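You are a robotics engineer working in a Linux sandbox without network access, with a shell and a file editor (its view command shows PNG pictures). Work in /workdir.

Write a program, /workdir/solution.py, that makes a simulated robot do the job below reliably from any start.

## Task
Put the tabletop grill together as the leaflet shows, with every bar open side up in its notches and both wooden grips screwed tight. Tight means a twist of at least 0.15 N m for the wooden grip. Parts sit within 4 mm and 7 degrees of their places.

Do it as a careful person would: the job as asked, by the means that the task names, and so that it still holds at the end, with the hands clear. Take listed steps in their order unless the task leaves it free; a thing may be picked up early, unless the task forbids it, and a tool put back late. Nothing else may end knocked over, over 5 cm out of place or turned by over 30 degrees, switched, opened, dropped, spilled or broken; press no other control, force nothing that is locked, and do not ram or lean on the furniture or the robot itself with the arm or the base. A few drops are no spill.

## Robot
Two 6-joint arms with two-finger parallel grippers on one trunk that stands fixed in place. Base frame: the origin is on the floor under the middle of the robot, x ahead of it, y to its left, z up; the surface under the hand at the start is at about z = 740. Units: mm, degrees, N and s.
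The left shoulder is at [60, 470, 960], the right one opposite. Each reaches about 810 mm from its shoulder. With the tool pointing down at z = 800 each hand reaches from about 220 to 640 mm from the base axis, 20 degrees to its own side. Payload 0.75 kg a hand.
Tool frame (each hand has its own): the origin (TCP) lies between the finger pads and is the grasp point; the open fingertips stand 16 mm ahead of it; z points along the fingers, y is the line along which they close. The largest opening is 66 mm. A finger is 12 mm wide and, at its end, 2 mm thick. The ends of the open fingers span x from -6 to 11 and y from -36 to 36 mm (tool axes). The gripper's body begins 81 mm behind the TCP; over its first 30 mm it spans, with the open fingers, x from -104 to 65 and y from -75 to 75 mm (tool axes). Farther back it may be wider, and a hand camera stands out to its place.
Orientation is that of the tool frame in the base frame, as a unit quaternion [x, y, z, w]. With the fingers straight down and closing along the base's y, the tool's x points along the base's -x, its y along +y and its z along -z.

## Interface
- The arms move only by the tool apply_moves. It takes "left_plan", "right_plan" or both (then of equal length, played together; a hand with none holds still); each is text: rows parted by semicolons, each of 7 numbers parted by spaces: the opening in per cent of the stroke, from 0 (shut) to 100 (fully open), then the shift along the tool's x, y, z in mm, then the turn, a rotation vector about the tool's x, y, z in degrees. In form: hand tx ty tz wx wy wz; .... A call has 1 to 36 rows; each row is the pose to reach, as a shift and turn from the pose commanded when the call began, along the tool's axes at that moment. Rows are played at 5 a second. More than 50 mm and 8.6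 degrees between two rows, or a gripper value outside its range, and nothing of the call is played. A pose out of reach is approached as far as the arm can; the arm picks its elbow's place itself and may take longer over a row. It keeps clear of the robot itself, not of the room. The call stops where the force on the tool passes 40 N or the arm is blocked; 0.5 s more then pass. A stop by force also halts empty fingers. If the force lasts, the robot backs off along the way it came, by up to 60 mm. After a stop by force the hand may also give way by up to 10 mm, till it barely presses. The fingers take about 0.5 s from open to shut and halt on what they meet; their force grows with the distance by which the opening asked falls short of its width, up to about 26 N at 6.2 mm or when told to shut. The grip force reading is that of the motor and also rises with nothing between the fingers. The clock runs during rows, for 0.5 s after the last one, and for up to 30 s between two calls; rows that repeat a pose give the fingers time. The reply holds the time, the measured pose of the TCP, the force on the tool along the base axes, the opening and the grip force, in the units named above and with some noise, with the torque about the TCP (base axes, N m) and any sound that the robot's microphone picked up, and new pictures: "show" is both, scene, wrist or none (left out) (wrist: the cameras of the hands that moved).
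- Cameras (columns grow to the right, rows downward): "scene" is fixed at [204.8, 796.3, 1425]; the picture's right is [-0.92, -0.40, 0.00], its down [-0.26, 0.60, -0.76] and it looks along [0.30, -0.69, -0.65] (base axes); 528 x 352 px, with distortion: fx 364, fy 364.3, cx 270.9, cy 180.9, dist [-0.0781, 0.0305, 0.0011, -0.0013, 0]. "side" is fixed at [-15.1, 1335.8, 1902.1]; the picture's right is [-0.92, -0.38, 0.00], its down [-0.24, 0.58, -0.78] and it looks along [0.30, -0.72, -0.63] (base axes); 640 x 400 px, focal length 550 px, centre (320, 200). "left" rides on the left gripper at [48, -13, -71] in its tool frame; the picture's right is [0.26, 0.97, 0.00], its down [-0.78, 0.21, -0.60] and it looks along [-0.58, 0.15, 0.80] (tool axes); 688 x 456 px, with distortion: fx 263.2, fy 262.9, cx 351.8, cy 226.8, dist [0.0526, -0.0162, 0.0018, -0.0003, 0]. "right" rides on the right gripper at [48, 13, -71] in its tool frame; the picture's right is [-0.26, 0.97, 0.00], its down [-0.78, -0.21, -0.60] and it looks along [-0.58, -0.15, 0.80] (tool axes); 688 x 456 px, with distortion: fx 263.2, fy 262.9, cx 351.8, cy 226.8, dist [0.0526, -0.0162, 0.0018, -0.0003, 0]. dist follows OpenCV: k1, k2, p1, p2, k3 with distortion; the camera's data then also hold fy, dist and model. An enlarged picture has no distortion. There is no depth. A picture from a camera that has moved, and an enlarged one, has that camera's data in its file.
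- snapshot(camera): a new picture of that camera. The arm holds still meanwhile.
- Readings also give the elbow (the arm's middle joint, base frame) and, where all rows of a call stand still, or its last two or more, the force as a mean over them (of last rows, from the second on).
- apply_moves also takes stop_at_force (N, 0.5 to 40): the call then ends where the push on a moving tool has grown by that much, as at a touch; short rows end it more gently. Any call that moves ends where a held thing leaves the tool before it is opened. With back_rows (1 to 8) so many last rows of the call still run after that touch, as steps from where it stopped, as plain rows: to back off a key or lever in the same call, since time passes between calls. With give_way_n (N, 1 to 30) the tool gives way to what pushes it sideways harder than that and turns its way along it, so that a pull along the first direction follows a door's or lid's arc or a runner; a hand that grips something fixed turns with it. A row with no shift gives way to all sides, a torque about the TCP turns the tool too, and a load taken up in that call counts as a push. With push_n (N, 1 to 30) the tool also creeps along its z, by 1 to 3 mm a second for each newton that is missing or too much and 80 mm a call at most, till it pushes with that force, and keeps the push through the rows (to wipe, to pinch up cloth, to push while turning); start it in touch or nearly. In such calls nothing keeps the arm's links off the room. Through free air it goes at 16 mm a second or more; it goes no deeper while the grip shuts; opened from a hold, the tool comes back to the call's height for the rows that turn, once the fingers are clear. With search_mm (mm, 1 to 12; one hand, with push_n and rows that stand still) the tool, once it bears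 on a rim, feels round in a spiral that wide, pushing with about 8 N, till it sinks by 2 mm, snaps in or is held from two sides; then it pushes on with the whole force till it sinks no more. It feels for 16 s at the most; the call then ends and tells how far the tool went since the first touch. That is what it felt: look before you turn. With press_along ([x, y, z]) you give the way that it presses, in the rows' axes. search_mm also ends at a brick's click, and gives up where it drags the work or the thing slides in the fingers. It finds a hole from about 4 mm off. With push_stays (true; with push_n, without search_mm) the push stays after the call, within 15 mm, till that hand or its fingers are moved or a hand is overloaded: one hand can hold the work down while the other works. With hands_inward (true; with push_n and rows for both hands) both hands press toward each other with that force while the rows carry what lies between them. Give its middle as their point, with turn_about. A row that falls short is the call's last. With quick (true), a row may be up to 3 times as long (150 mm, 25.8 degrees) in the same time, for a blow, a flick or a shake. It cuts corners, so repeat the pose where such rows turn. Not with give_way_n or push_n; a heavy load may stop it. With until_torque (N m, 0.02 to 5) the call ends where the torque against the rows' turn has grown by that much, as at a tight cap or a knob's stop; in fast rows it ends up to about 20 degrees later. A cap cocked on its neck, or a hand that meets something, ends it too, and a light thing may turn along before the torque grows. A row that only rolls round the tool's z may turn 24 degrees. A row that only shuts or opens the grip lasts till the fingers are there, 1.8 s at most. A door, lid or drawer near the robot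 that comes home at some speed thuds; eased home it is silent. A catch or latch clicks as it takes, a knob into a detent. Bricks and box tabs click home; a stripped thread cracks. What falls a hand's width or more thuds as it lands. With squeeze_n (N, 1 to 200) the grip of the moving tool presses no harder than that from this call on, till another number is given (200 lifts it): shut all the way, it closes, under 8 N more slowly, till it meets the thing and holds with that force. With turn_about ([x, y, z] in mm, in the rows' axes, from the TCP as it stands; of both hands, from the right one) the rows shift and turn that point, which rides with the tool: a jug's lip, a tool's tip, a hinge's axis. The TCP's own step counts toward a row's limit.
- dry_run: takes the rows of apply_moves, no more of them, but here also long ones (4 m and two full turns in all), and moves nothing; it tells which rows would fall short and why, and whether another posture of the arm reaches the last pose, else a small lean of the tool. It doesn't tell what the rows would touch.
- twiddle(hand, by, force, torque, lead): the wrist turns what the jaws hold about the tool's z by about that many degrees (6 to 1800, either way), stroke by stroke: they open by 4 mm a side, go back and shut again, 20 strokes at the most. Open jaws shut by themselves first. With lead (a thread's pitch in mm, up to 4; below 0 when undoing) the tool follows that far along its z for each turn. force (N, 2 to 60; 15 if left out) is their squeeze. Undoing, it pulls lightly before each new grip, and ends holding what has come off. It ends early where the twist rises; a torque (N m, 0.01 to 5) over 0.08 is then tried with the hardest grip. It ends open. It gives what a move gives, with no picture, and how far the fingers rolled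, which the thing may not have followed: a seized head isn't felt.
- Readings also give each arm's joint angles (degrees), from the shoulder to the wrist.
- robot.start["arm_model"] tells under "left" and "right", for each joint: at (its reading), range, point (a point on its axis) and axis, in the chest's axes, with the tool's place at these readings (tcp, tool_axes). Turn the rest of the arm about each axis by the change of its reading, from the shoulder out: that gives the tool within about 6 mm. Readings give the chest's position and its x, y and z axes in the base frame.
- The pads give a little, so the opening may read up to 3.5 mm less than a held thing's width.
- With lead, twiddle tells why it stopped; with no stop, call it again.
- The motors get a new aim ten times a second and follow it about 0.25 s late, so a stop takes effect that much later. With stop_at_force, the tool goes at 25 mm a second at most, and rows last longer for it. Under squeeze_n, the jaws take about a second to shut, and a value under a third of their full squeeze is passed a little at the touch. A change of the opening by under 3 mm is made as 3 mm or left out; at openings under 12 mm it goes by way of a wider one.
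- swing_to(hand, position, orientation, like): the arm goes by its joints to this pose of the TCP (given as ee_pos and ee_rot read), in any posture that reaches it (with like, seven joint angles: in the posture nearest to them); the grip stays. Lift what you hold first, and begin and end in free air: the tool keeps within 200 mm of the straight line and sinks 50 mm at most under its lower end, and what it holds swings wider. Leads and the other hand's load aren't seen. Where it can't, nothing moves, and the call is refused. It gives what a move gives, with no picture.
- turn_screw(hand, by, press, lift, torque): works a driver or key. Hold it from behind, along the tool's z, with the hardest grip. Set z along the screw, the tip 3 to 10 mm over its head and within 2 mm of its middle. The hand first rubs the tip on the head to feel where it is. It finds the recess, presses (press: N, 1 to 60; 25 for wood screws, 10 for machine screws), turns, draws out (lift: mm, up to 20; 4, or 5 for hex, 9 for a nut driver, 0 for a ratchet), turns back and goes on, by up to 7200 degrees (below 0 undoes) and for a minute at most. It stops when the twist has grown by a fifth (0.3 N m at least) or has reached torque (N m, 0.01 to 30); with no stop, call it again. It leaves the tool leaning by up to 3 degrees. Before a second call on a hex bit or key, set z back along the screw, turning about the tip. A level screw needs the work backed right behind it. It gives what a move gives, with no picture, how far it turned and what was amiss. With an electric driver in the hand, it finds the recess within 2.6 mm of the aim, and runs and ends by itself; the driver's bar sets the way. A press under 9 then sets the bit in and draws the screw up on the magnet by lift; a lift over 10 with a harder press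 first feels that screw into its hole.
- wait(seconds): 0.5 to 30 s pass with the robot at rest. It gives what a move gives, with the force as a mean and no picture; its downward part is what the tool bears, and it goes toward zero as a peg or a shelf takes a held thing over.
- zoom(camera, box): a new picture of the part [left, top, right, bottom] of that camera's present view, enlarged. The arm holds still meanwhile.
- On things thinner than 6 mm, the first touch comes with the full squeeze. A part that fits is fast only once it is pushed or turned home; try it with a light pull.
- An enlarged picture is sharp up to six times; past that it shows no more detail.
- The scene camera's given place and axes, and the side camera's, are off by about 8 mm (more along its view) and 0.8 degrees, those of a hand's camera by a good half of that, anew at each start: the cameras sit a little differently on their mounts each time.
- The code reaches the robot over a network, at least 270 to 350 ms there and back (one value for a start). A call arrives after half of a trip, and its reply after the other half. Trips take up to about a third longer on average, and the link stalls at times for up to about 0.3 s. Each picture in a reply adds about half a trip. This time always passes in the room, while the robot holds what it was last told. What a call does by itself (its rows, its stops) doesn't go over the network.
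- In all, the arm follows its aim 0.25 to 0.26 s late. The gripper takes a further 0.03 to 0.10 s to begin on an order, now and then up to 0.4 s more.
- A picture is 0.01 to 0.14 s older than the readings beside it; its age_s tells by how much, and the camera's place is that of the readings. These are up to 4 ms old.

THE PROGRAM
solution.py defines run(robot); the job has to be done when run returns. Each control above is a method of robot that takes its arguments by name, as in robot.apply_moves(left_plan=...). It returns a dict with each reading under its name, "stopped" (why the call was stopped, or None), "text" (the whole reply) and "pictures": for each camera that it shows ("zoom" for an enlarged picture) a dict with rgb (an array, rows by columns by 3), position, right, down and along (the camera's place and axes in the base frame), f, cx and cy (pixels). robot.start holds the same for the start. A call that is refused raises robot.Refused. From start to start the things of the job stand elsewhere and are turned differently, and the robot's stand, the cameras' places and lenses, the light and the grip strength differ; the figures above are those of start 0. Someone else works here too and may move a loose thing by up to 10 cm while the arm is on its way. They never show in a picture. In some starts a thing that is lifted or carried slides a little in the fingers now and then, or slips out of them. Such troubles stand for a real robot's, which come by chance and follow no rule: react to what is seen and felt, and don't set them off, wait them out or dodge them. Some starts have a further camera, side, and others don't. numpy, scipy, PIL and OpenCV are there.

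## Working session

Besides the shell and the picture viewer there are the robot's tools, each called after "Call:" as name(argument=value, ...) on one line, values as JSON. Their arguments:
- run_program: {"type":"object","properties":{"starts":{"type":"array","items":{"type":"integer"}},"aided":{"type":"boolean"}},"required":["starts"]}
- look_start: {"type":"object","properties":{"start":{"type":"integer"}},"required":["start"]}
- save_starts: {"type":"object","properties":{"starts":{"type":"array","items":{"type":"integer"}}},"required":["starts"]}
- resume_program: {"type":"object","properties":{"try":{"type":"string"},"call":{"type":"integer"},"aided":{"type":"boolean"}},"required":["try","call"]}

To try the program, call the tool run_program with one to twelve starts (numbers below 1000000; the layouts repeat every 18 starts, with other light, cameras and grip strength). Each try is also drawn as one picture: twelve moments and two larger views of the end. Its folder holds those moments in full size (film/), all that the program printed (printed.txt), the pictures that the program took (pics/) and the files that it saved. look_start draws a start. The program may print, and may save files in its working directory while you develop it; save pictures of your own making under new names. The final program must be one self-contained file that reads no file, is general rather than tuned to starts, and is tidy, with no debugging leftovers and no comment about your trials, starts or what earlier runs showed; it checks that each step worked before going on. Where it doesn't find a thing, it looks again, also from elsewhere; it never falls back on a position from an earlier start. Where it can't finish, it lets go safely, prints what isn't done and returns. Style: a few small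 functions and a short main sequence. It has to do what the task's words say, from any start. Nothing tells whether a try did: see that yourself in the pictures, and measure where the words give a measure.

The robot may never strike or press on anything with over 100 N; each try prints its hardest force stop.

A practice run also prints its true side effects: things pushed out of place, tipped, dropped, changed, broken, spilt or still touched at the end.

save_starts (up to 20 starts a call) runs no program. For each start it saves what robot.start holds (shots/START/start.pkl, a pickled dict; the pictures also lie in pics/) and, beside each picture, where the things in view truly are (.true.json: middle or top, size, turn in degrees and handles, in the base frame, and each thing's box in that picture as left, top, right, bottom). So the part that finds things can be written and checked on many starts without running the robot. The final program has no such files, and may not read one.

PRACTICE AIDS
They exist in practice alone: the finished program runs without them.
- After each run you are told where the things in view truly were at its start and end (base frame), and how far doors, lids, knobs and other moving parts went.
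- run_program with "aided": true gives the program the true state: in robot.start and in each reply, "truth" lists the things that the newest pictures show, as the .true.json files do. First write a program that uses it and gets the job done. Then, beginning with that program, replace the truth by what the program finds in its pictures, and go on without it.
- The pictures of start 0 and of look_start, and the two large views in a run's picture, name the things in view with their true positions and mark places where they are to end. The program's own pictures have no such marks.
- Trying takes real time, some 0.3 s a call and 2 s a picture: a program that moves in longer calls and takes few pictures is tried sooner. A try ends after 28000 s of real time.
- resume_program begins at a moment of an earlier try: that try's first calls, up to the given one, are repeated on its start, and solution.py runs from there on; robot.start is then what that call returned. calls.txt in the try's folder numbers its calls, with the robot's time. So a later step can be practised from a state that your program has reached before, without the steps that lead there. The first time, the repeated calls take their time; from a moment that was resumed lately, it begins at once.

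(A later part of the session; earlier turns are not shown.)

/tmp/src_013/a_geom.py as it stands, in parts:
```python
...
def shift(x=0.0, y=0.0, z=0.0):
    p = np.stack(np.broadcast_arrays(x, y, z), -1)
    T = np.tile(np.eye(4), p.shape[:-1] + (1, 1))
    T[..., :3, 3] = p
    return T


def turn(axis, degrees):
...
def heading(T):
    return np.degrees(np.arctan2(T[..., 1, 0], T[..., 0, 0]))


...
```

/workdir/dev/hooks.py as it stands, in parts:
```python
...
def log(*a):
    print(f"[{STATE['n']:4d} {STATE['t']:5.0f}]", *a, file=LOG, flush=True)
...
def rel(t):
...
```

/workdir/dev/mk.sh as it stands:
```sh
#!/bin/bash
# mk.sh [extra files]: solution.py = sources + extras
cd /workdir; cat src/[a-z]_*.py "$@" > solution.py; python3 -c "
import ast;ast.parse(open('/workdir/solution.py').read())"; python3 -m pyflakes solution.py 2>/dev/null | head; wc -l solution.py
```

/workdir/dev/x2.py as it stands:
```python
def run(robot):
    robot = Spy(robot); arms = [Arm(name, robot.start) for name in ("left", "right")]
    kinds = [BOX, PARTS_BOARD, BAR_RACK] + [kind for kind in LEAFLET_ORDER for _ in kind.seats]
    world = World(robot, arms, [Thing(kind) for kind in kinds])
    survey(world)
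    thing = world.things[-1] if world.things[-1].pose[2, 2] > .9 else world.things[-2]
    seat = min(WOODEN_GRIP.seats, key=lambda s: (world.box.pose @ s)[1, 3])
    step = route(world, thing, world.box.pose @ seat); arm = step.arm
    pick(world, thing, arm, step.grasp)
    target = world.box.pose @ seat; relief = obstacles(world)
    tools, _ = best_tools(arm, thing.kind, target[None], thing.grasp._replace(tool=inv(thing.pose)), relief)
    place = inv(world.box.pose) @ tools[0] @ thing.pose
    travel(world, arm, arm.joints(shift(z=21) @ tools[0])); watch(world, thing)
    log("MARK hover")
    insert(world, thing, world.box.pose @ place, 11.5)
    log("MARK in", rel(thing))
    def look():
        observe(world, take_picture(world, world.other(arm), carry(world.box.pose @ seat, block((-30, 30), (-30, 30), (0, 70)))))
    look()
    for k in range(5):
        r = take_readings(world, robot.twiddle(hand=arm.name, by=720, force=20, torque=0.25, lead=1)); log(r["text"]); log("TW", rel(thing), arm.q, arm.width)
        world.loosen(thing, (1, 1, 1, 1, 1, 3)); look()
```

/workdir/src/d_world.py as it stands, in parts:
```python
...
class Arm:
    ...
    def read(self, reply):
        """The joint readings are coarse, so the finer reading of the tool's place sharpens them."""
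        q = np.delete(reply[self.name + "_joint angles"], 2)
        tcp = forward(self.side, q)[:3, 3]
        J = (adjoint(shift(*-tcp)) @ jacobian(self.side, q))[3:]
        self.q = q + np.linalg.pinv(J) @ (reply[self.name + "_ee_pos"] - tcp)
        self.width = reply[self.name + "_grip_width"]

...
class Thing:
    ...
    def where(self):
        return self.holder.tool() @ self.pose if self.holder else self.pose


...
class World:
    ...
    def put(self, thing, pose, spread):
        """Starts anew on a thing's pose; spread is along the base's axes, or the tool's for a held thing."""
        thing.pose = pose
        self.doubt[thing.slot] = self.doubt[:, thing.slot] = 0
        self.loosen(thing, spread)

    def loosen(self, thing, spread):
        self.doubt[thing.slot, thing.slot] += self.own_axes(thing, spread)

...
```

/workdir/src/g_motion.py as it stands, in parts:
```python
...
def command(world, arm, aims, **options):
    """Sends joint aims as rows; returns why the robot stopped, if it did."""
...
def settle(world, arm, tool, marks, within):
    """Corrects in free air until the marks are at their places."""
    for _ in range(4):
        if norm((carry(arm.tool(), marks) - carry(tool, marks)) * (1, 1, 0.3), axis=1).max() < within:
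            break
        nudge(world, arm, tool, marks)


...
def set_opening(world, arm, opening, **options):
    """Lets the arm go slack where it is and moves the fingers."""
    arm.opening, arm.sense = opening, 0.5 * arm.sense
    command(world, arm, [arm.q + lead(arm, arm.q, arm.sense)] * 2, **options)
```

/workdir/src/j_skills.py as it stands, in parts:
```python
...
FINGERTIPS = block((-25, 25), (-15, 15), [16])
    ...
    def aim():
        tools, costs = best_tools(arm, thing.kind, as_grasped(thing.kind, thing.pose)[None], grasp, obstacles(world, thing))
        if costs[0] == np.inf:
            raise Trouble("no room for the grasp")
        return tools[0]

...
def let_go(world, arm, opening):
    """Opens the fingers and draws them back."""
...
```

```bash
cd /workdir; for s in 11 9; do echo == $s; sed -n '/route/,/END/p' runs/016_start$s/log.txt | grep -v "^left_\|^right_\|^chest\|^time" | cut -c1-260 | sed 's/  */ /g'; done
```

```text
== 11
[ 29 83] route grip16 0.5 right [ 0. -0. 0. 4. 0. -37.] goal
[ 29 83] pick grip16 c=[ 529. -388.5 773.3] yaw=-2.1 tilt=0.3
[ 31 93] move right 9 err [ 1.55 -1.65 -0.38] 0.24 dq [-0.22 0.22 -0.3 -0.03 0.02 -0.44] F [1.5, 1.2, 4.0] w 66.0
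[ 33 94] see 33 right f275 board1:48/1.00/0.1 cup4:103/0.99/0.9 gutter5:59/0.65/1.7 bearer7:58/0.84/1.2 grip15:71/0.63/0.4 grip16:84/0.85/0.8
[ 34 97] move right 5 err [-0.44 0.41 0.68] 0.34 dq [ 0.11 -0.28 0.36 -0.14 -0.34 -0.01] F [1.1, -0.2, 4.1] w 38.0
[ 35 98] nudge right moved [ 0.07 -0.64 -6.76] err [-0.33 -0.25 0.72] max 0.5 elbow 88 F [1.0, 0.6, 3.6]
[ 36 99] nudge right moved [-1.07 -1.37 -8.71] err [-1.56 -1.75 -2.04] max 2.4 elbow 88 F [-3.4, -1.6, 2.5]
[ 37 100] nudge right moved [ 1.31 2.29 -2.27] err [-0.15 0.67 -0.07] max 0.7 elbow 88 F [-2.5, -0.1, 3.4]
[ 38 102] picked w 26.5 [ 0. 0.26 0. 1.03 0. -0.48]
[ 39 106] move right 15 err [1.32 0.18 0.7 ] 0.47 dq [-0.06 -0.13 0.08 -0.1 -0.37 -0.22] F [-0.3, 0.6, 6.1] w 26.2
[ 41 108] see 41 right f275 firebox0:262/0.65/1.3 board1:117/1.00/0.2 bearer6:146/0.89/0.1 bearer7:96/0.98/0.3 grip16:66/0.94/3.4
[ 41 108] held grip16 [ 0.01 -1.3 -0. 1.84 0.17 2.94] c=[ 399.1 -136.5 799.4] yaw=60.0 tilt=1.9 seat1 [-0.21 -1.84 0.29 1.97 -0.96 17.4 ] sd [0.69 1.51 0.76 0.69 0.44 1.36]
[ 43 117] move left 17 err [ 2.97 -0.01 -1.63] 0.46 dq [-0.09 0.53 -0.74 -0.35 0.04 0.22] F [0.9, 0.5, 2.3] w 66.0
[ 45 119] see 45 left f920 firebox0:112/0.81/0.8 board1:35/0.84/0.8 grip16:58/0.85/0.4
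[ 45 119] held grip16 [-0.06 -1.2 0.01 1.67 0.14 3.26] c=[ 399.6 -135.7 799. ] yaw=60.1 tilt=1.9 seat1 [-0.24 -1.85 0.35 2.85 -0.9 17.01] sd [0.61 1.16 0.76 0.59 0.4 0.73]
[ 45 119] MARK hover
[ 45 119] insert grip16 c=[ 399.6 -135.7 799. ] yaw=60.1 tilt=1.9 seat1 [-0.24 -1.85 0.35 2.85 -0.9 17.01]
[ 46 120] nudge right moved [-1.93 -1.61 -1.03] err [-1.17 -1.29 -0.99] max 1.9 elbow 86 F [-7.3, -8.4, 0.2]
[ 47 122] nudge right moved [1.58 1.62 0.82] err [ 0.62 0.38 -0.18] max 0.9 elbow 85 F [-8.3, -8.8, 1.6]
[ 48 123] nudge right moved [-1.5 0.36 -0.03] err [-1.2 0.66 -0.2 ] max 1.4 elbow 85 F [-8.0, -7.9, 0.7]
[ 49 124] nudge right moved [ 1.15 -1.47 0.06] err [ 0.22 -1.13 -0.13] max 1.2 elbow 85 F [-7.3, -6.4, 0.6]
[ 50 125] nudge right moved [ 0.38 0.42 -3.2 ] err [0.54 0.07 1.28] max 0.7 elbow 86 F [2.5, 1.9, 3.1]
[ 51 126] nudge right moved [-1.2 -0.47 -4.64] err [-0.13 -0.58 -0.14] max 0.7 elbow 87 F [1.4, 1.8, 6.8]
[ 52 127] nudge right moved [ 0.18 -0.01 -0.12] err [-0.02 -0.44 4.38] max 0.5 elbow 87 F [-1.2, -0.7, 12.6]
[ 53 128] nudge right moved [ 0.17 0.52 -0.62] err [0.21 0.29 3.88] max 0.4 elbow 87 F [-2.6, -4.2, 15.8]
[ 53 128] inserted True grip16 [-0.05 -0.48 -0.04 0.35 -0.03 8.28]
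[ 53 128] MARK in c=[ 397.9 -136.9 790.3] yaw=59.7 tilt=0.5 seat1 [-0.05 -0.48 -0.04 0.35 -0.03 8.28]
[ 55 130] see 55 left f1064 firebox0:94/0.84/0.2 grip16:51/0.82/0.2
[ 55 130] held grip16 [-0.07 -1.17 0.01 1.72 0.16 3.15] c=[ 398. -136.8 790.1] yaw=59.7 tilt=0.6 seat1 [-0.07 -0.56 -0.04 0.51 -0.04 8.1 ] sd [0.57 1.02 0.76 0.55 0.38 0.68]
[ 56 180] STOPPED twiddle the force on the tool changed by as much as was asked; the commanded pose is now the measured one
[ 56 180] text twiddle ['stopped: the force on the tool changed by as much as was asked; the commanded pose is now the measured one', 'fingers rolled: 181.0', 'strokes: 3']
[ 56 180] time: 179.6
stopped: the force on the tool changed by as much as was asked; the commanded pose is now the measured one
fingers rolled: 181.0
strokes: 3
[ 56 180] TW c=[ 398.4 -134.8 803. ] yaw=-23.2 tilt=1.3 seat1 [-1.29 -0.36 7.06 -0.46 1.69 20.96] [43.36 33.67 84.64 3.09 63.47 71.6 ] 65.0
[ 58 181] see 58 left f1057 firebox0:97/0.83/0.1 board1:27/0.96/0.3
[ 58 181] held grip16 [-0.07 -1.18 0.01 1.76 0.15 3.07] c=[ 398.4 -134.9 803. ] yaw=-23.1 tilt=1.4 seat1 [-1.34 -0.43 7.13 -0.46 1.56 21.02] sd [1.15 1.43 1.26 1.22 1.16 3.07]
[ 59 186] STOPPED twiddle the jaws are shut, and hold nothing
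[ 59 186] text twiddle ['fingers rolled: 0.0', 'strokes: 0', 'stopped: the jaws are shut, and hold nothing']
[ 59 186] time: 185.6
fingers rolled: 0.0
strokes: 0
stopped: the jaws are shut, and hold nothing
[ 59 186] TW c=[ 397.7 -135.5 802.8] yaw=-23.6 tilt=1.6 seat1 [-1.57 -0.45 6.61 -0.68 0.62 20.83] [43.43 33.67 84.68 2.91 63.65 72.2 ] 0.0
[ 61 187] see 61 left f1057 firebox0:109/0.89/0.2 board1:26/0.92/0.2 grip16:47/0.91/6.8
[ 61 187] held grip16 [-0.25 -1.25 0.01 2.26 1.43 9.68] c=[ 397.8 -134. 796.3] yaw=-23.6 tilt=1.5 seat1 [-1.36 -0.51 6.61 -1.39 2.04 14.24] sd [1.41 0.98 1.6 0.76 1.21 2.44]
[ 62 190] STOPPED twiddle the jaws are shut, and hold nothing
[ 62 190] text twiddle ['fingers rolled: 0.0', 'strokes: 0', 'stopped: the jaws are shut, and hold nothing']
[ 62 190] time: 190.2
fingers rolled: 0.0
strokes: 0
stopped: the jaws are shut, and hold nothing
[ 62 190] TW c=[ 397.8 -133.8 796.3] yaw=-23.6 tilt=1.5 seat1 [-1.38 -0.52 6.65 -1.47 2.19 14.24] [43.46 33.7 84.6 2.89 63.7 72.2 ] 0.0
[ 64 192] see 64 left f1057 firebox0:108/0.87/0.1 grip16:47/0.89/0.2
[ 64 192] held grip16 [-0.32 -1.27 0.02 2.23 1.42 9.93] c=[ 397.8 -133.8 796. ] yaw=-23.6 tilt=1.4 seat1 [-1.32 -0.55 6.64 -1.43 2.25 13.99] sd [1.64 0.98 1.87 0.81 1.42 2.81]
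[ 65 195] STOPPED twiddle the jaws are shut, and hold nothing
[ 65 195] text twiddle ['fingers rolled: 0.0', 'strokes: 0', 'stopped: the jaws are shut, and hold nothing']
[ 65 195] time: 194.6
fingers rolled: 0.0
strokes: 0
stopped: the jaws are shut, and hold nothing
[ 65 195] TW c=[ 397.8 -133.6 796. ] yaw=-23.6 tilt=1.4 seat1 [-1.29 -0.55 6.65 -1.53 2.45 13.99] [43.48 33.71 84.58 2.89 63.68 72.2 ] 0.0
[ 67 196] see 67 left f1057 firebox0:110/0.88/0.1 grip16:45/0.93/0.2
[ 67 196] held grip16 [-0.38 -1.31 0.05 2.22 1.27 9.83] c=[ 397.8 -133.7 796.1] yaw=-23.6 tilt=1.4 seat1 [-1.22 -0.58 6.62 -1.48 2.37 14.09] sd [1.82 1.03 2.11 0.86 1.59 3.11]
[ 68 199] STOPPED twiddle the jaws are shut, and hold nothing
[ 68 199] text twiddle ['fingers rolled: 0.0', 'strokes: 0', 'stopped: the jaws are shut, and hold nothing']
[ 68 199] time: 199.2
fingers rolled: 0.0
strokes: 0
stopped: the jaws are shut, and hold nothing
[ 68 199] TW c=[ 397.8 -133.6 796.2] yaw=-23.6 tilt=1.3 seat1 [-1.21 -0.58 6.62 -1.53 2.47 14.19] [43.49 33.7 84.58 2.9 63.68 72.2 ] 0.0
[ 70 200] see 70 left f1064 firebox0:108/0.88/0.1 grip16:46/0.93/0.1
[ 70 200] held grip16 [-0.43 -1.27 0.08 2.16 1.15 9.93] c=[ 397.8 -133.7 796.1] yaw=-23.6 tilt=1.3 seat1 [-1.16 -0.55 6.6 -1.49 2.39 14.08] sd [1.98 1.06 2.31 0.9 1.71 3.33]
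== 9
[ 29 82] route grip16 0.5 right [ 0. -0. 0. 4. 0. -37.] goal
[ 29 82] pick grip16 c=[ 514. -440.4 773.4] yaw=-1.9 tilt=0.3
[ 30 91] move right 8 err [0.19 1.42 1.71] 0.39 dq [ 0.24 -0.14 -0.12 -0.16 0.18 -0.04] F [1.5, 0.9, 3.8] w 65.9
[ 32 93] see 32 right f275 board1:87/1.00/0.3 cup4:37/1.00/0.4 gutter5:39/0.90/0.5 bearer6:30/0.97/0.5 grip15:85/0.87/0.6 grip16:82/0.98/0.4
[ 33 96] move right 3 err [-0.41 0.59 -0.23] 0.41 dq [-0.04 0.04 -0.02 0.29 0.13 0.11] F [11.6, 1.5, -2.4] w 65.9
[ 35 97] see 35 right f275 board1:52/1.00/0.3 cup4:92/0.99/0.6 gutter5:97/0.81/0.2 bearer6:41/0.93/0.2 bar14:97/0.61/1.1 grip15:75/0.83/0.2 grip16:82/0.97/0.2
[ 36 100] move right 5 err [ 0.7 -1.67 0.68] 0.12 dq [-0.17 0.02 -0.19 -0.14 0.17 -0.13] F [2.1, -0.4, 3.5] w 38.1
[ 37 101] nudge right moved [-0.56 2.99 -1.47] err [ 0.12 1.36 -0.79] max 1.4 elbow 92 F [1.1, 0.3, 3.3]
[ 38 102] nudge right moved [ 0.41 -0.19 0.5 ] err [ 0.52 1.18 -0.28] max 1.3 elbow 92 F [-10.1, -0.2, 1.6]
[ 39 103] nudge right moved [ 0.31 -1. 0.61] err [0.83 0.21 0.33] max 0.9 elbow 92 F [-5.5, 0.4, 1.1]
[ 40 104] nudge right moved [-2.18 -1.52 -6.34] err [-1.44 -1.49 0.79] max 2.2 elbow 93 F [1.1, -1.6, 3.1]
[ 41 105] nudge right moved [ 1.66 1.85 -6.81] err [ 0.29 0.41 -0.06] max 0.5 elbow 93 F [2.7, -0.3, 3.4]
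[ 42 106] nudge right moved [-0.42 0.06 -4.8 ] err [-0.17 0.4 -0.61] max 0.5 elbow 93 F [2.8, -0.7, 4.5]
[ 43 108] picked w 26.3 [ 0. -0.07 0. -0.21 0. -0.92]
[ 44 112] move right 15 err [ 1.11 -0.34 0.2 ] 0.40 dq [ 0.02 0.08 -0.19 -0.37 0.1 -0.04] F [2.4, 1.0, 3.9] w 26.3
[ 46 113] see 46 right f275 firebox0:242/0.72/0.6 board1:96/0.61/0.4 bearer6:27/0.93/0.4 bearer7:92/0.93/0.5 grip16:63/0.98/1.1
[ 46 113] held grip16 [ 0.11 0.4 0. -0.48 -0.04 -2.06] c=[ 416.6 -177.9 803.7] yaw=59.9 tilt=0.8 seat1 [-0.34 0.69 0.15 -0.32 -1.02 21.71] sd [0.69 1.56 0.76 0.65 0.44 1.21]
[ 47 119] move left 17 err [-0.7 0.5 -1.23] 0.52 dq [ 0.07 0.07 -0.12 -0.5 0.34 0.31] F [-11.3, 9.9, -3.1] w 65.9
[ 49 120] see 49 left f1030 firebox0:193/0.84/0.9 board1:36/1.00/0.2 grip16:65/0.72/0.9
[ 49 120] held grip16 [ 0.01 -0.01 -0.01 0.02 0.08 -2.5 ] c=[ 415.2 -178.3 802.6] yaw=60.1 tilt=0.5 seat1 [-0.27 0.45 0.31 -1.32 0.11 20.55] sd [0.59 1.18 0.76 0.56 0.39 0.67]
[ 49 120] MARK hover
[ 49 120] insert grip16 c=[ 415.2 -178.3 802.6] yaw=60.1 tilt=0.5 seat1 [-0.27 0.45 0.31 -1.32 0.11 20.55]
[ 50 122] nudge right moved [ 0.04 1.02 -0.47] err [-1.1 0.7 -0.47] max 1.4 elbow 90 F [1.0, 1.5, 1.7]
[ 51 123] nudge right moved [ 1. -1.24 -0.19] err [ 0.33 -1.09 -0.67] max 1.3 elbow 90 F [-5.6, -6.1, -0.5]
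[ 52 124] nudge right moved [0.78 2.5 1.55] err [1.16 1.85 0.88] max 2.2 elbow 90 F [-7.4, -5.9, 0.0]
[ 53 126] nudge right moved [-0.55 -0.88 0.07] err [0.49 0.69 0.95] max 0.9 elbow 90 F [-2.1, -0.9, -0.2]
[ 54 127] nudge right moved [-2.01 -1.51 -3.19] err [-1.65 -0.92 1.31] max 2.0 elbow 90 F [1.6, 2.4, 3.3]
[ 55 128] nudge right moved [ 0.99 0.62 -4.13] err [-0.51 0.1 0.37] max 0.8 elbow 90 F [0.6, 0.1, 2.6]
[ 56 129] nudge right moved [ 0.91 -0.56 -4. ] err [ 0.53 -0.56 0.5 ] max 0.9 elbow 91 F [1.5, 0.1, 4.5]
[ 57 130] nudge right moved [ 0.19 -0.14 -2.12] err [ 0.9 -0.85 2.38] max 1.4 elbow 91 F [0.0, -0.6, 12.9]
[ 58 131] nudge right moved [ 0.02 0. -0.09] err [ 0.89 -0.75 4.41] max 1.2 elbow 91 F [-6.2, -6.9, 15.8]
[ 58 131] inserted True grip16 [-0.26 -0.22 0.03 -0.21 -1.15 7.98]
[ 58 131] MARK in c=[ 416.7 -178.3 790. ] yaw=59.8 tilt=0.3 seat1 [-0.26 -0.22 0.03 -0.21 -1.15 7.98]
[ 60 132] see 60 left f1079 firebox0:145/0.86/0.1 grip16:53/0.67/0.5
[ 60 132] held grip16 [-0.02 -0.1 -0.01 0.15 0.14 -2.59] c=[ 416.5 -178.2 790.1] yaw=59.6 tilt=0.4 seat1 [-0.06 -0.37 -0.18 -0.22 -0.86 8.09] sd [0.56 1.07 0.76 0.54 0.37 0.61]
[ 61 170] STOPPED twiddle the arm has no room for the strokes
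[ 61 170] text twiddle ['fingers rolled: 205.0', 'strokes: 5', 'stopped: the arm has no room for the strokes']
[ 61 170] time: 170.3
fingers rolled: 205.0
strokes: 5
stopped: the arm has no room for the strokes
[ 61 170] TW c=[ 416.5 -177.9 792. ] yaw=-107.3 tilt=1.3 seat1 [-1.31 -0.21 -2.05 0.39 -0.01 9.96] [ 39.76 33.27 89.38 -1.01 59. 141.1 ] 26.3
[ 63 172] see 63 left f1066 firebox0:186/0.85/0.3 board1:68/0.99/0.1 grip16:31/0.74/0.4
[ 63 172] held grip16 [-0.07 -0.02 -0.01 0.14 0.01 -2.22] c=[ 416.3 -178. 791.6] yaw=-107.8 tilt=1.3 seat1 [-1.29 -0.05 -2.61 0.35 -0.16 9.57] sd [1.04 1.43 1.25 1.04 0.59 1.85]
[ 64 232] text twiddle ['fingers rolled: 550.0', 'strokes: 7']
[ 64 232] time: 232.1
fingers rolled: 550.0
strokes: 7
[ 64 232] TW c=[ 414.2 -178.6 787. ] yaw=-134.8 tilt=1.5 seat1 [-1.15 -0.89 0.45 2.37 -0.97 4.99] [ 39.83 33.51 89.99 -0.89 58.29 168.6 ] 41.4
[ 66 233] see 66 left f1060 firebox0:177/0.81/0.4 board1:41/1.00/0.1
[ 66 233] held grip16 [-0.07 0. -0. 0.12 0.04 -2.19] c=[ 414.2 -178.7 786.8] yaw=-134.8 tilt=1.5 seat1 [-1.16 -0.89 0.46 2.47 -0.93 4.82] sd [1.44 1.75 1.6 1.51 1.24 3.52]
[ 67 299] text twiddle ['fingers rolled: 514.0', 'strokes: 8']
[ 67 299] time: 298.8
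fingers rolled: 514.0
strokes: 8
[ 67 299] TW c=[ 408.3 -178.1 776.3] yaw=-112.7 tilt=1.7 seat1 [-1.16 -1.19 -7.44 2.99 -7.73 -5.74] [ 40.69 34.41 90.77 -1.7 57.25 147.8 ] 41.4
[ 69 300] see 69 left f1055 firebox0!:160/0.21/0.1 board1:46/0.98/0.0
[ 69 300] held grip16 [-0.07 0. -0. 0.12 0.04 -2.19] c=[ 408.5 -177.8 776.5] yaw=-112.6 tilt=1.6 seat1 [-1.15 -1.17 -7.43 2.63 -7.6 -5.54] sd [1.75 2.01 1.89 1.86 1.65 4.63]
[ 70 370] STOPPED twiddle the force on the tool changed by as much as was asked; the commanded pose is now the measured one
[ 70 370] text twiddle ['stopped: the force on the tool changed by as much as was asked; the commanded pose is now the measured one', 'fingers rolled: 75.0', 'strokes: 3']
[ 70 370] time: 369.8
stopped: the force on the tool changed by as much as was asked; the commanded pose is now the measured one
fingers rolled: 75.0
strokes: 3
[ 70 370] TW c=[ 411.3 -180.6 782.7] yaw=-136.1 tilt=2.4 seat1 [-1.18 -2.07 -0.9 6.33 -1.61 0.7 ] [ 39.91 34.15 89.8 -1. 59.02 170.1 ] 65.5
[ 72 371] see 72 left f1055 firebox0!:154/0.37/0.1 board1:46/1.00/0.0 grip16:34/0.91/1.7
[ 72 371] held grip16 [-0.61 0.65 -0.01 -0.33 -0.75 -0.53] c=[ 409.3 -180.6 781.1] yaw=-137.0 tilt=1.9 seat1 [-0.81 -1.77 -1.78 7.59 -2.93 -0.93] sd [1.71 1.81 2.13 1.43 1.37 2.62]
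[ 73 409] STOPPED twiddle the force on the tool changed by as much as was asked; the commanded pose is now the measured one
[ 73 409] text twiddle ['stopped: the force on the tool changed by as much as was asked; the commanded pose is now the measured one', 'fingers rolled: 0.0', 'strokes: 0']
[ 73 409] time: 409.2
stopped: the force on the tool changed by as much as was asked; the commanded pose is now the measured one
fingers rolled: 0.0
strokes: 0
[ 73 409] TW c=[ 412. -182.1 781.8] yaw=-46.4 tilt=3.7 seat1 [-2.49 2.71 -1.15 -0.75 -7.08 -0.13] [39.35 34.84 88.39 -0.22 60.88 79.4 ] 65.9
[ 75 410] see 75 left f1055 firebox0!:156/0.27/0.3 board1:46/1.00/0.0 grip16:32/0.58/3.6
[ 75 410] held grip16 [-0.36 0.57 -0.12 1.91 -1.53 2.07] c=[ 409.6 -181.1 779.5] yaw=-46.3 tilt=3.8 seat1 [-2.73 2.64 -1.02 -3.19 -8.19 -2.45] sd [1.75 1.77 2.33 1.02 1.16 1.73]
```

```bash
cd /workdir; python3 - <<'E'
p='dev/x2.py'; s=open(p).read()
s=s[:s.index("    for k in range(5):")]+'''    def st(tag):
        r = STATE["last"]; c = inv(world.box.pose @ seat) @ arm.tool()
        log(tag, f"roll {arm.q[5]:.1f} tcp", c[:3, 3], "w", arm.width, "T", r[arm.name + "_torque"], "F", r[arm.name + "_ft_force"], "g", r[arm.name + "_grasp_force"])
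    def roll(to, rate, **o):
        n = int(abs(to * arm.side - arm.aim[5]) / rate) + 1
        return command(world, arm, list(np.linspace(arm.aim, np.r_[arm.aim[:5], to * arm.side], n + 1)[1:]), **o)
    def centre(z):
        tool = world.box.pose @ seat @ shift(z=z) @ turn("y", 180); tool = tool @ turn("z", heading(inv(tool) @ arm.tool()))
        settle(world, arm, tool, FINGERTIPS, 0.7)
    squeeze = {0: 200, 1: 15, 2: 10}[int(os.getcwd().split("start")[-1]) % 3] if "start" in os.getcwd() else 200
    log("squeeze", squeeze, os.getcwd()); total = 0; grasp = thing.grasp
    for k in range(10):
        q5 = arm.q[5]; stopped = roll(155, 15, until_torque=0.12); total += abs(arm.q[5] - q5); st(f"turned {total:.0f}")
        if stopped: break
        if thing.holder: pose = thing.where(); thing.holder = arm.held = None; world.put(thing, pose, (1, 1, 1, 1, 1, 1))
        set_opening(world, arm, 35); st("open")
        roll(-155, 22); world.loosen(thing, (.1, .1, .1, .1, .1, 1.5)); world.loosen(world.box, (0, 0, .3, .7, .7, 0)); look(); log("height", rel(thing))
        centre((inv(world.box.pose @ seat) @ thing.pose)[2, 3] + 54); st("centred")
        set_opening(world, arm, 0, squeeze_n=squeeze); st("shut")
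    look(); log("height", rel(thing))
    set_opening(world, arm, 35); roll(0, 22); centre(55); set_opening(world, arm, 0, squeeze_n=squeeze); st("shut")
    for k in range(25): roll(arm.aim[5] * arm.side + (1.5 if k < 12 else 5), 5); st("step")
    for k in range(2): roll(arm.aim[5] * arm.side - 1.5, 5); st("back")
    let_go(world, arm, 35); look(); log("height", rel(thing))
'''
open(p,'w').write(s)
E
dev/mk.sh dev/hooks.py dev/x2.py
```

```text
1529 solution.py
```

Call:
run_program(starts=[11,9,1])

```text
start 11: the program ran to its end; ended at 279 s after 144 calls; force stops 0; side effects: none; picture: runs/017_start11/film.png
truly, at the start (base frame, mm): grill firebox middle [397.0, 30.0, 787.0], turned -90.0 degrees; grill bar middle [323.0, 467.0, 761.0], turned -79.0 degrees; grill bar middle [329.0, 437.0, 761.0], turned -79.0 degrees; grill bar middle [335.0, 408.0, 761.0], turned -79.0 degrees; grill bar middle [340.0, 378.0, 761.0], turned -79.0 degrees; grill bar middle [346.0, 349.0, 761.0], turned -79.0 degrees; grill bar middle [352.0, 320.0, 761.0], turned -79.0 degrees; grill bar middle [358.0, 290.0, 761.0], turned -79.0 degrees; notched bearer middle [408.0, -204.0, 766.0], turned -2.0 degrees; notched bearer middle [407.0, -242.0, 766.0], turned -2.0 degrees; grease gutter middle [405.0, -284.0, 756.0], turned -2.0 degrees; coal pan middle [342.0, -360.0, 767.0], turned -2.0 degrees; grease cup middle [470.0, -361.0, 765.0], turned -92.0 degrees; wooden grip middle [528.0, -338.0, 773.0], turned -92.0 degrees; wooden grip middle [526.0, -388.0, 773.0], turned -92.0 degrees; grill bar board middle [340.0, 378.0, 751.0], turned -79.0 degrees
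truly, at the end (base frame, mm): grill firebox middle [403.0, 38.0, 787.0], turned -88.0 degrees; grill bar middle [323.0, 467.0, 761.0], turned -79.0 degrees; grill bar middle [329.0, 437.0, 761.0], turned -79.0 degrees; grill bar middle [335.0, 408.0, 761.0], turned -79.0 degrees; grill bar middle [340.0, 378.0, 761.0], turned -79.0 degrees; grill bar middle [346.0, 349.0, 761.0], turned -79.0 degrees; grill bar middle [352.0, 320.0, 761.0], turned -79.0 degrees; grill bar middle [358.0, 290.0, 761.0], turned -79.0 degrees; notched bearer middle [408.0, -204.0, 766.0], turned -2.0 degrees; notched bearer middle [407.0, -242.0, 766.0], turned -2.0 degrees; grease gutter middle [405.0, -284.0, 756.0], turned -2.0 degrees; coal pan middle [342.0, -360.0, 767.0], turned -2.0 degrees; grease cup middle [470.0, -361.0, 765.0], turned -92.0 degrees; wooden grip middle [408.0, -130.0, 784.0], turned -91.0 degrees; wooden grip middle [526.0, -388.0, 773.0], turned -92.0 degrees; grill parts board middle [405.0, -298.0, 750.0], turned -92.0 degrees

start 9: the program ran to its end; ended at 274 s after 145 calls; force stops 0; side effects: none; picture: runs/017_start9/film.png
truly, at the start (base frame, mm): grill firebox middle [415.0, -10.0, 787.0], turned -90.0 degrees; grill bar middle [499.0, 453.0, 746.0], turned -78.0 degrees; grill bar middle [454.0, 375.0, 761.0], turned -87.0 degrees; grill bar middle [456.0, 345.0, 761.0], turned -87.0 degrees; grill bar middle [458.0, 315.0, 761.0], turned -87.0 degrees; grill bar middle [460.0, 285.0, 761.0], turned -87.0 degrees; grill bar middle [462.0, 255.0, 761.0], turned -87.0 degrees; grill bar middle [464.0, 225.0, 761.0], turned -87.0 degrees; notched bearer middle [395.0, -257.0, 766.0], turned -2.0 degrees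; notched bearer middle [394.0, -295.0, 766.0], turned -2.0 degrees; grease gutter middle [392.0, -337.0, 756.0], turned -2.0 degrees; coal pan middle [330.0, -413.0, 767.0], turned -2.0 degrees; grease cup middle [458.0, -413.0, 765.0], turned -92.0 degrees; wooden grip middle [516.0, -390.0, 773.0], turned -92.0 degrees; wooden grip middle [514.0, -440.0, 773.0], turned -92.0 degrees; grill bar board middle [458.0, 315.0, 751.0], turned -87.0 degrees
truly, at the end (base frame, mm): grill firebox middle [415.0, -9.0, 787.0], turned -90.0 degrees; grill bar middle [499.0, 453.0, 746.0], turned -78.0 degrees; grill bar middle [454.0, 375.0, 761.0], turned -87.0 degrees; grill bar middle [456.0, 345.0, 761.0], turned -87.0 degrees; grill bar middle [458.0, 315.0, 761.0], turned -87.0 degrees; grill bar middle [460.0, 285.0, 761.0], turned -87.0 degrees; grill bar middle [462.0, 255.0, 761.0], turned -87.0 degrees; grill bar middle [464.0, 225.0, 761.0], turned -87.0 degrees; notched bearer middle [395.0, -257.0, 766.0], turned -2.0 degrees; notched bearer middle [394.0, -295.0, 766.0], turned -2.0 degrees; grease gutter middle [392.0, -337.0, 756.0], turned -2.0 degrees; coal pan middle [330.0, -413.0, 767.0], turned -2.0 degrees; grease cup middle [458.0, -413.0, 765.0], turned -92.0 degrees; wooden grip middle [414.0, -177.0, 784.0], turned -32.0 degrees; wooden grip middle [514.0, -440.0, 773.0], turned -92.0 degrees; grill parts board middle [392.0, -351.0, 750.0], turned -92.0 degrees

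start 1: the program ran to its end; ended at 265 s after 148 calls; force stops 0; side effects: none; picture: runs/017_start1/film.png
truly, at the start (base frame, mm): grill firebox middle [405.0, -66.0, 787.0], turned -93.0 degrees; grill bar middle [391.0, 364.0, 761.0], turned -99.0 degrees; grill bar middle [386.0, 335.0, 761.0], turned -99.0 degrees; grill bar middle [381.0, 305.0, 761.0], turned -99.0 degrees; grill bar middle [376.0, 275.0, 761.0], turned -99.0 degrees; grill bar middle [371.0, 246.0, 761.0], turned -99.0 degrees; grill bar middle [367.0, 216.0, 761.0], turned -99.0 degrees; grill bar middle [362.0, 187.0, 761.0], turned -99.0 degrees; notched bearer middle [400.0, -301.0, 766.0], turned 0.0 degrees; notched bearer middle [400.0, -339.0, 766.0], turned 0.0 degrees; grease gutter middle [442.0, -376.0, 756.0], turned -177.0 degrees; coal pan middle [281.0, -472.0, 767.0], turned -1.0 degrees; grease cup middle [475.0, -441.0, 765.0], turned 38.0 degrees; wooden grip middle [525.0, -430.0, 773.0], turned -90.0 degrees; wooden grip middle [525.0, -480.0, 773.0], turned -90.0 degrees; grill parts board middle [400.0, -395.0, 750.0], turned -90.0 degrees
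truly, at the end (base frame, mm): grill firebox middle [406.0, -66.0, 787.0], turned -93.0 degrees; grill bar middle [391.0, 364.0, 761.0], turned -99.0 degrees; grill bar middle [386.0, 335.0, 761.0], turned -99.0 degrees; grill bar middle [381.0, 305.0, 761.0], turned -99.0 degrees; grill bar middle [376.0, 275.0, 761.0], turned -99.0 degrees; grill bar middle [371.0, 246.0, 761.0], turned -99.0 degrees; grill bar middle [367.0, 216.0, 761.0], turned -99.0 degrees; grill bar middle [362.0, 187.0, 761.0], turned -99.0 degrees; notched bearer middle [400.0, -301.0, 766.0], turned 0.0 degrees; notched bearer middle [400.0, -339.0, 766.0], turned 0.0 degrees; grease gutter middle [442.0, -376.0, 756.0], turned -177.0 degrees; coal pan middle [281.0, -472.0, 767.0], turned -1.0 degrees; grease cup middle [475.0, -441.0, 765.0], turned 38.0 degrees; wooden grip middle [525.0, -430.0, 773.0], turned -90.0 degrees; wooden grip middle [397.0, -234.0, 784.0], turned -52.0 degrees; grill parts board middle [400.0, -395.0, 750.0], turned -90.0 degrees
```

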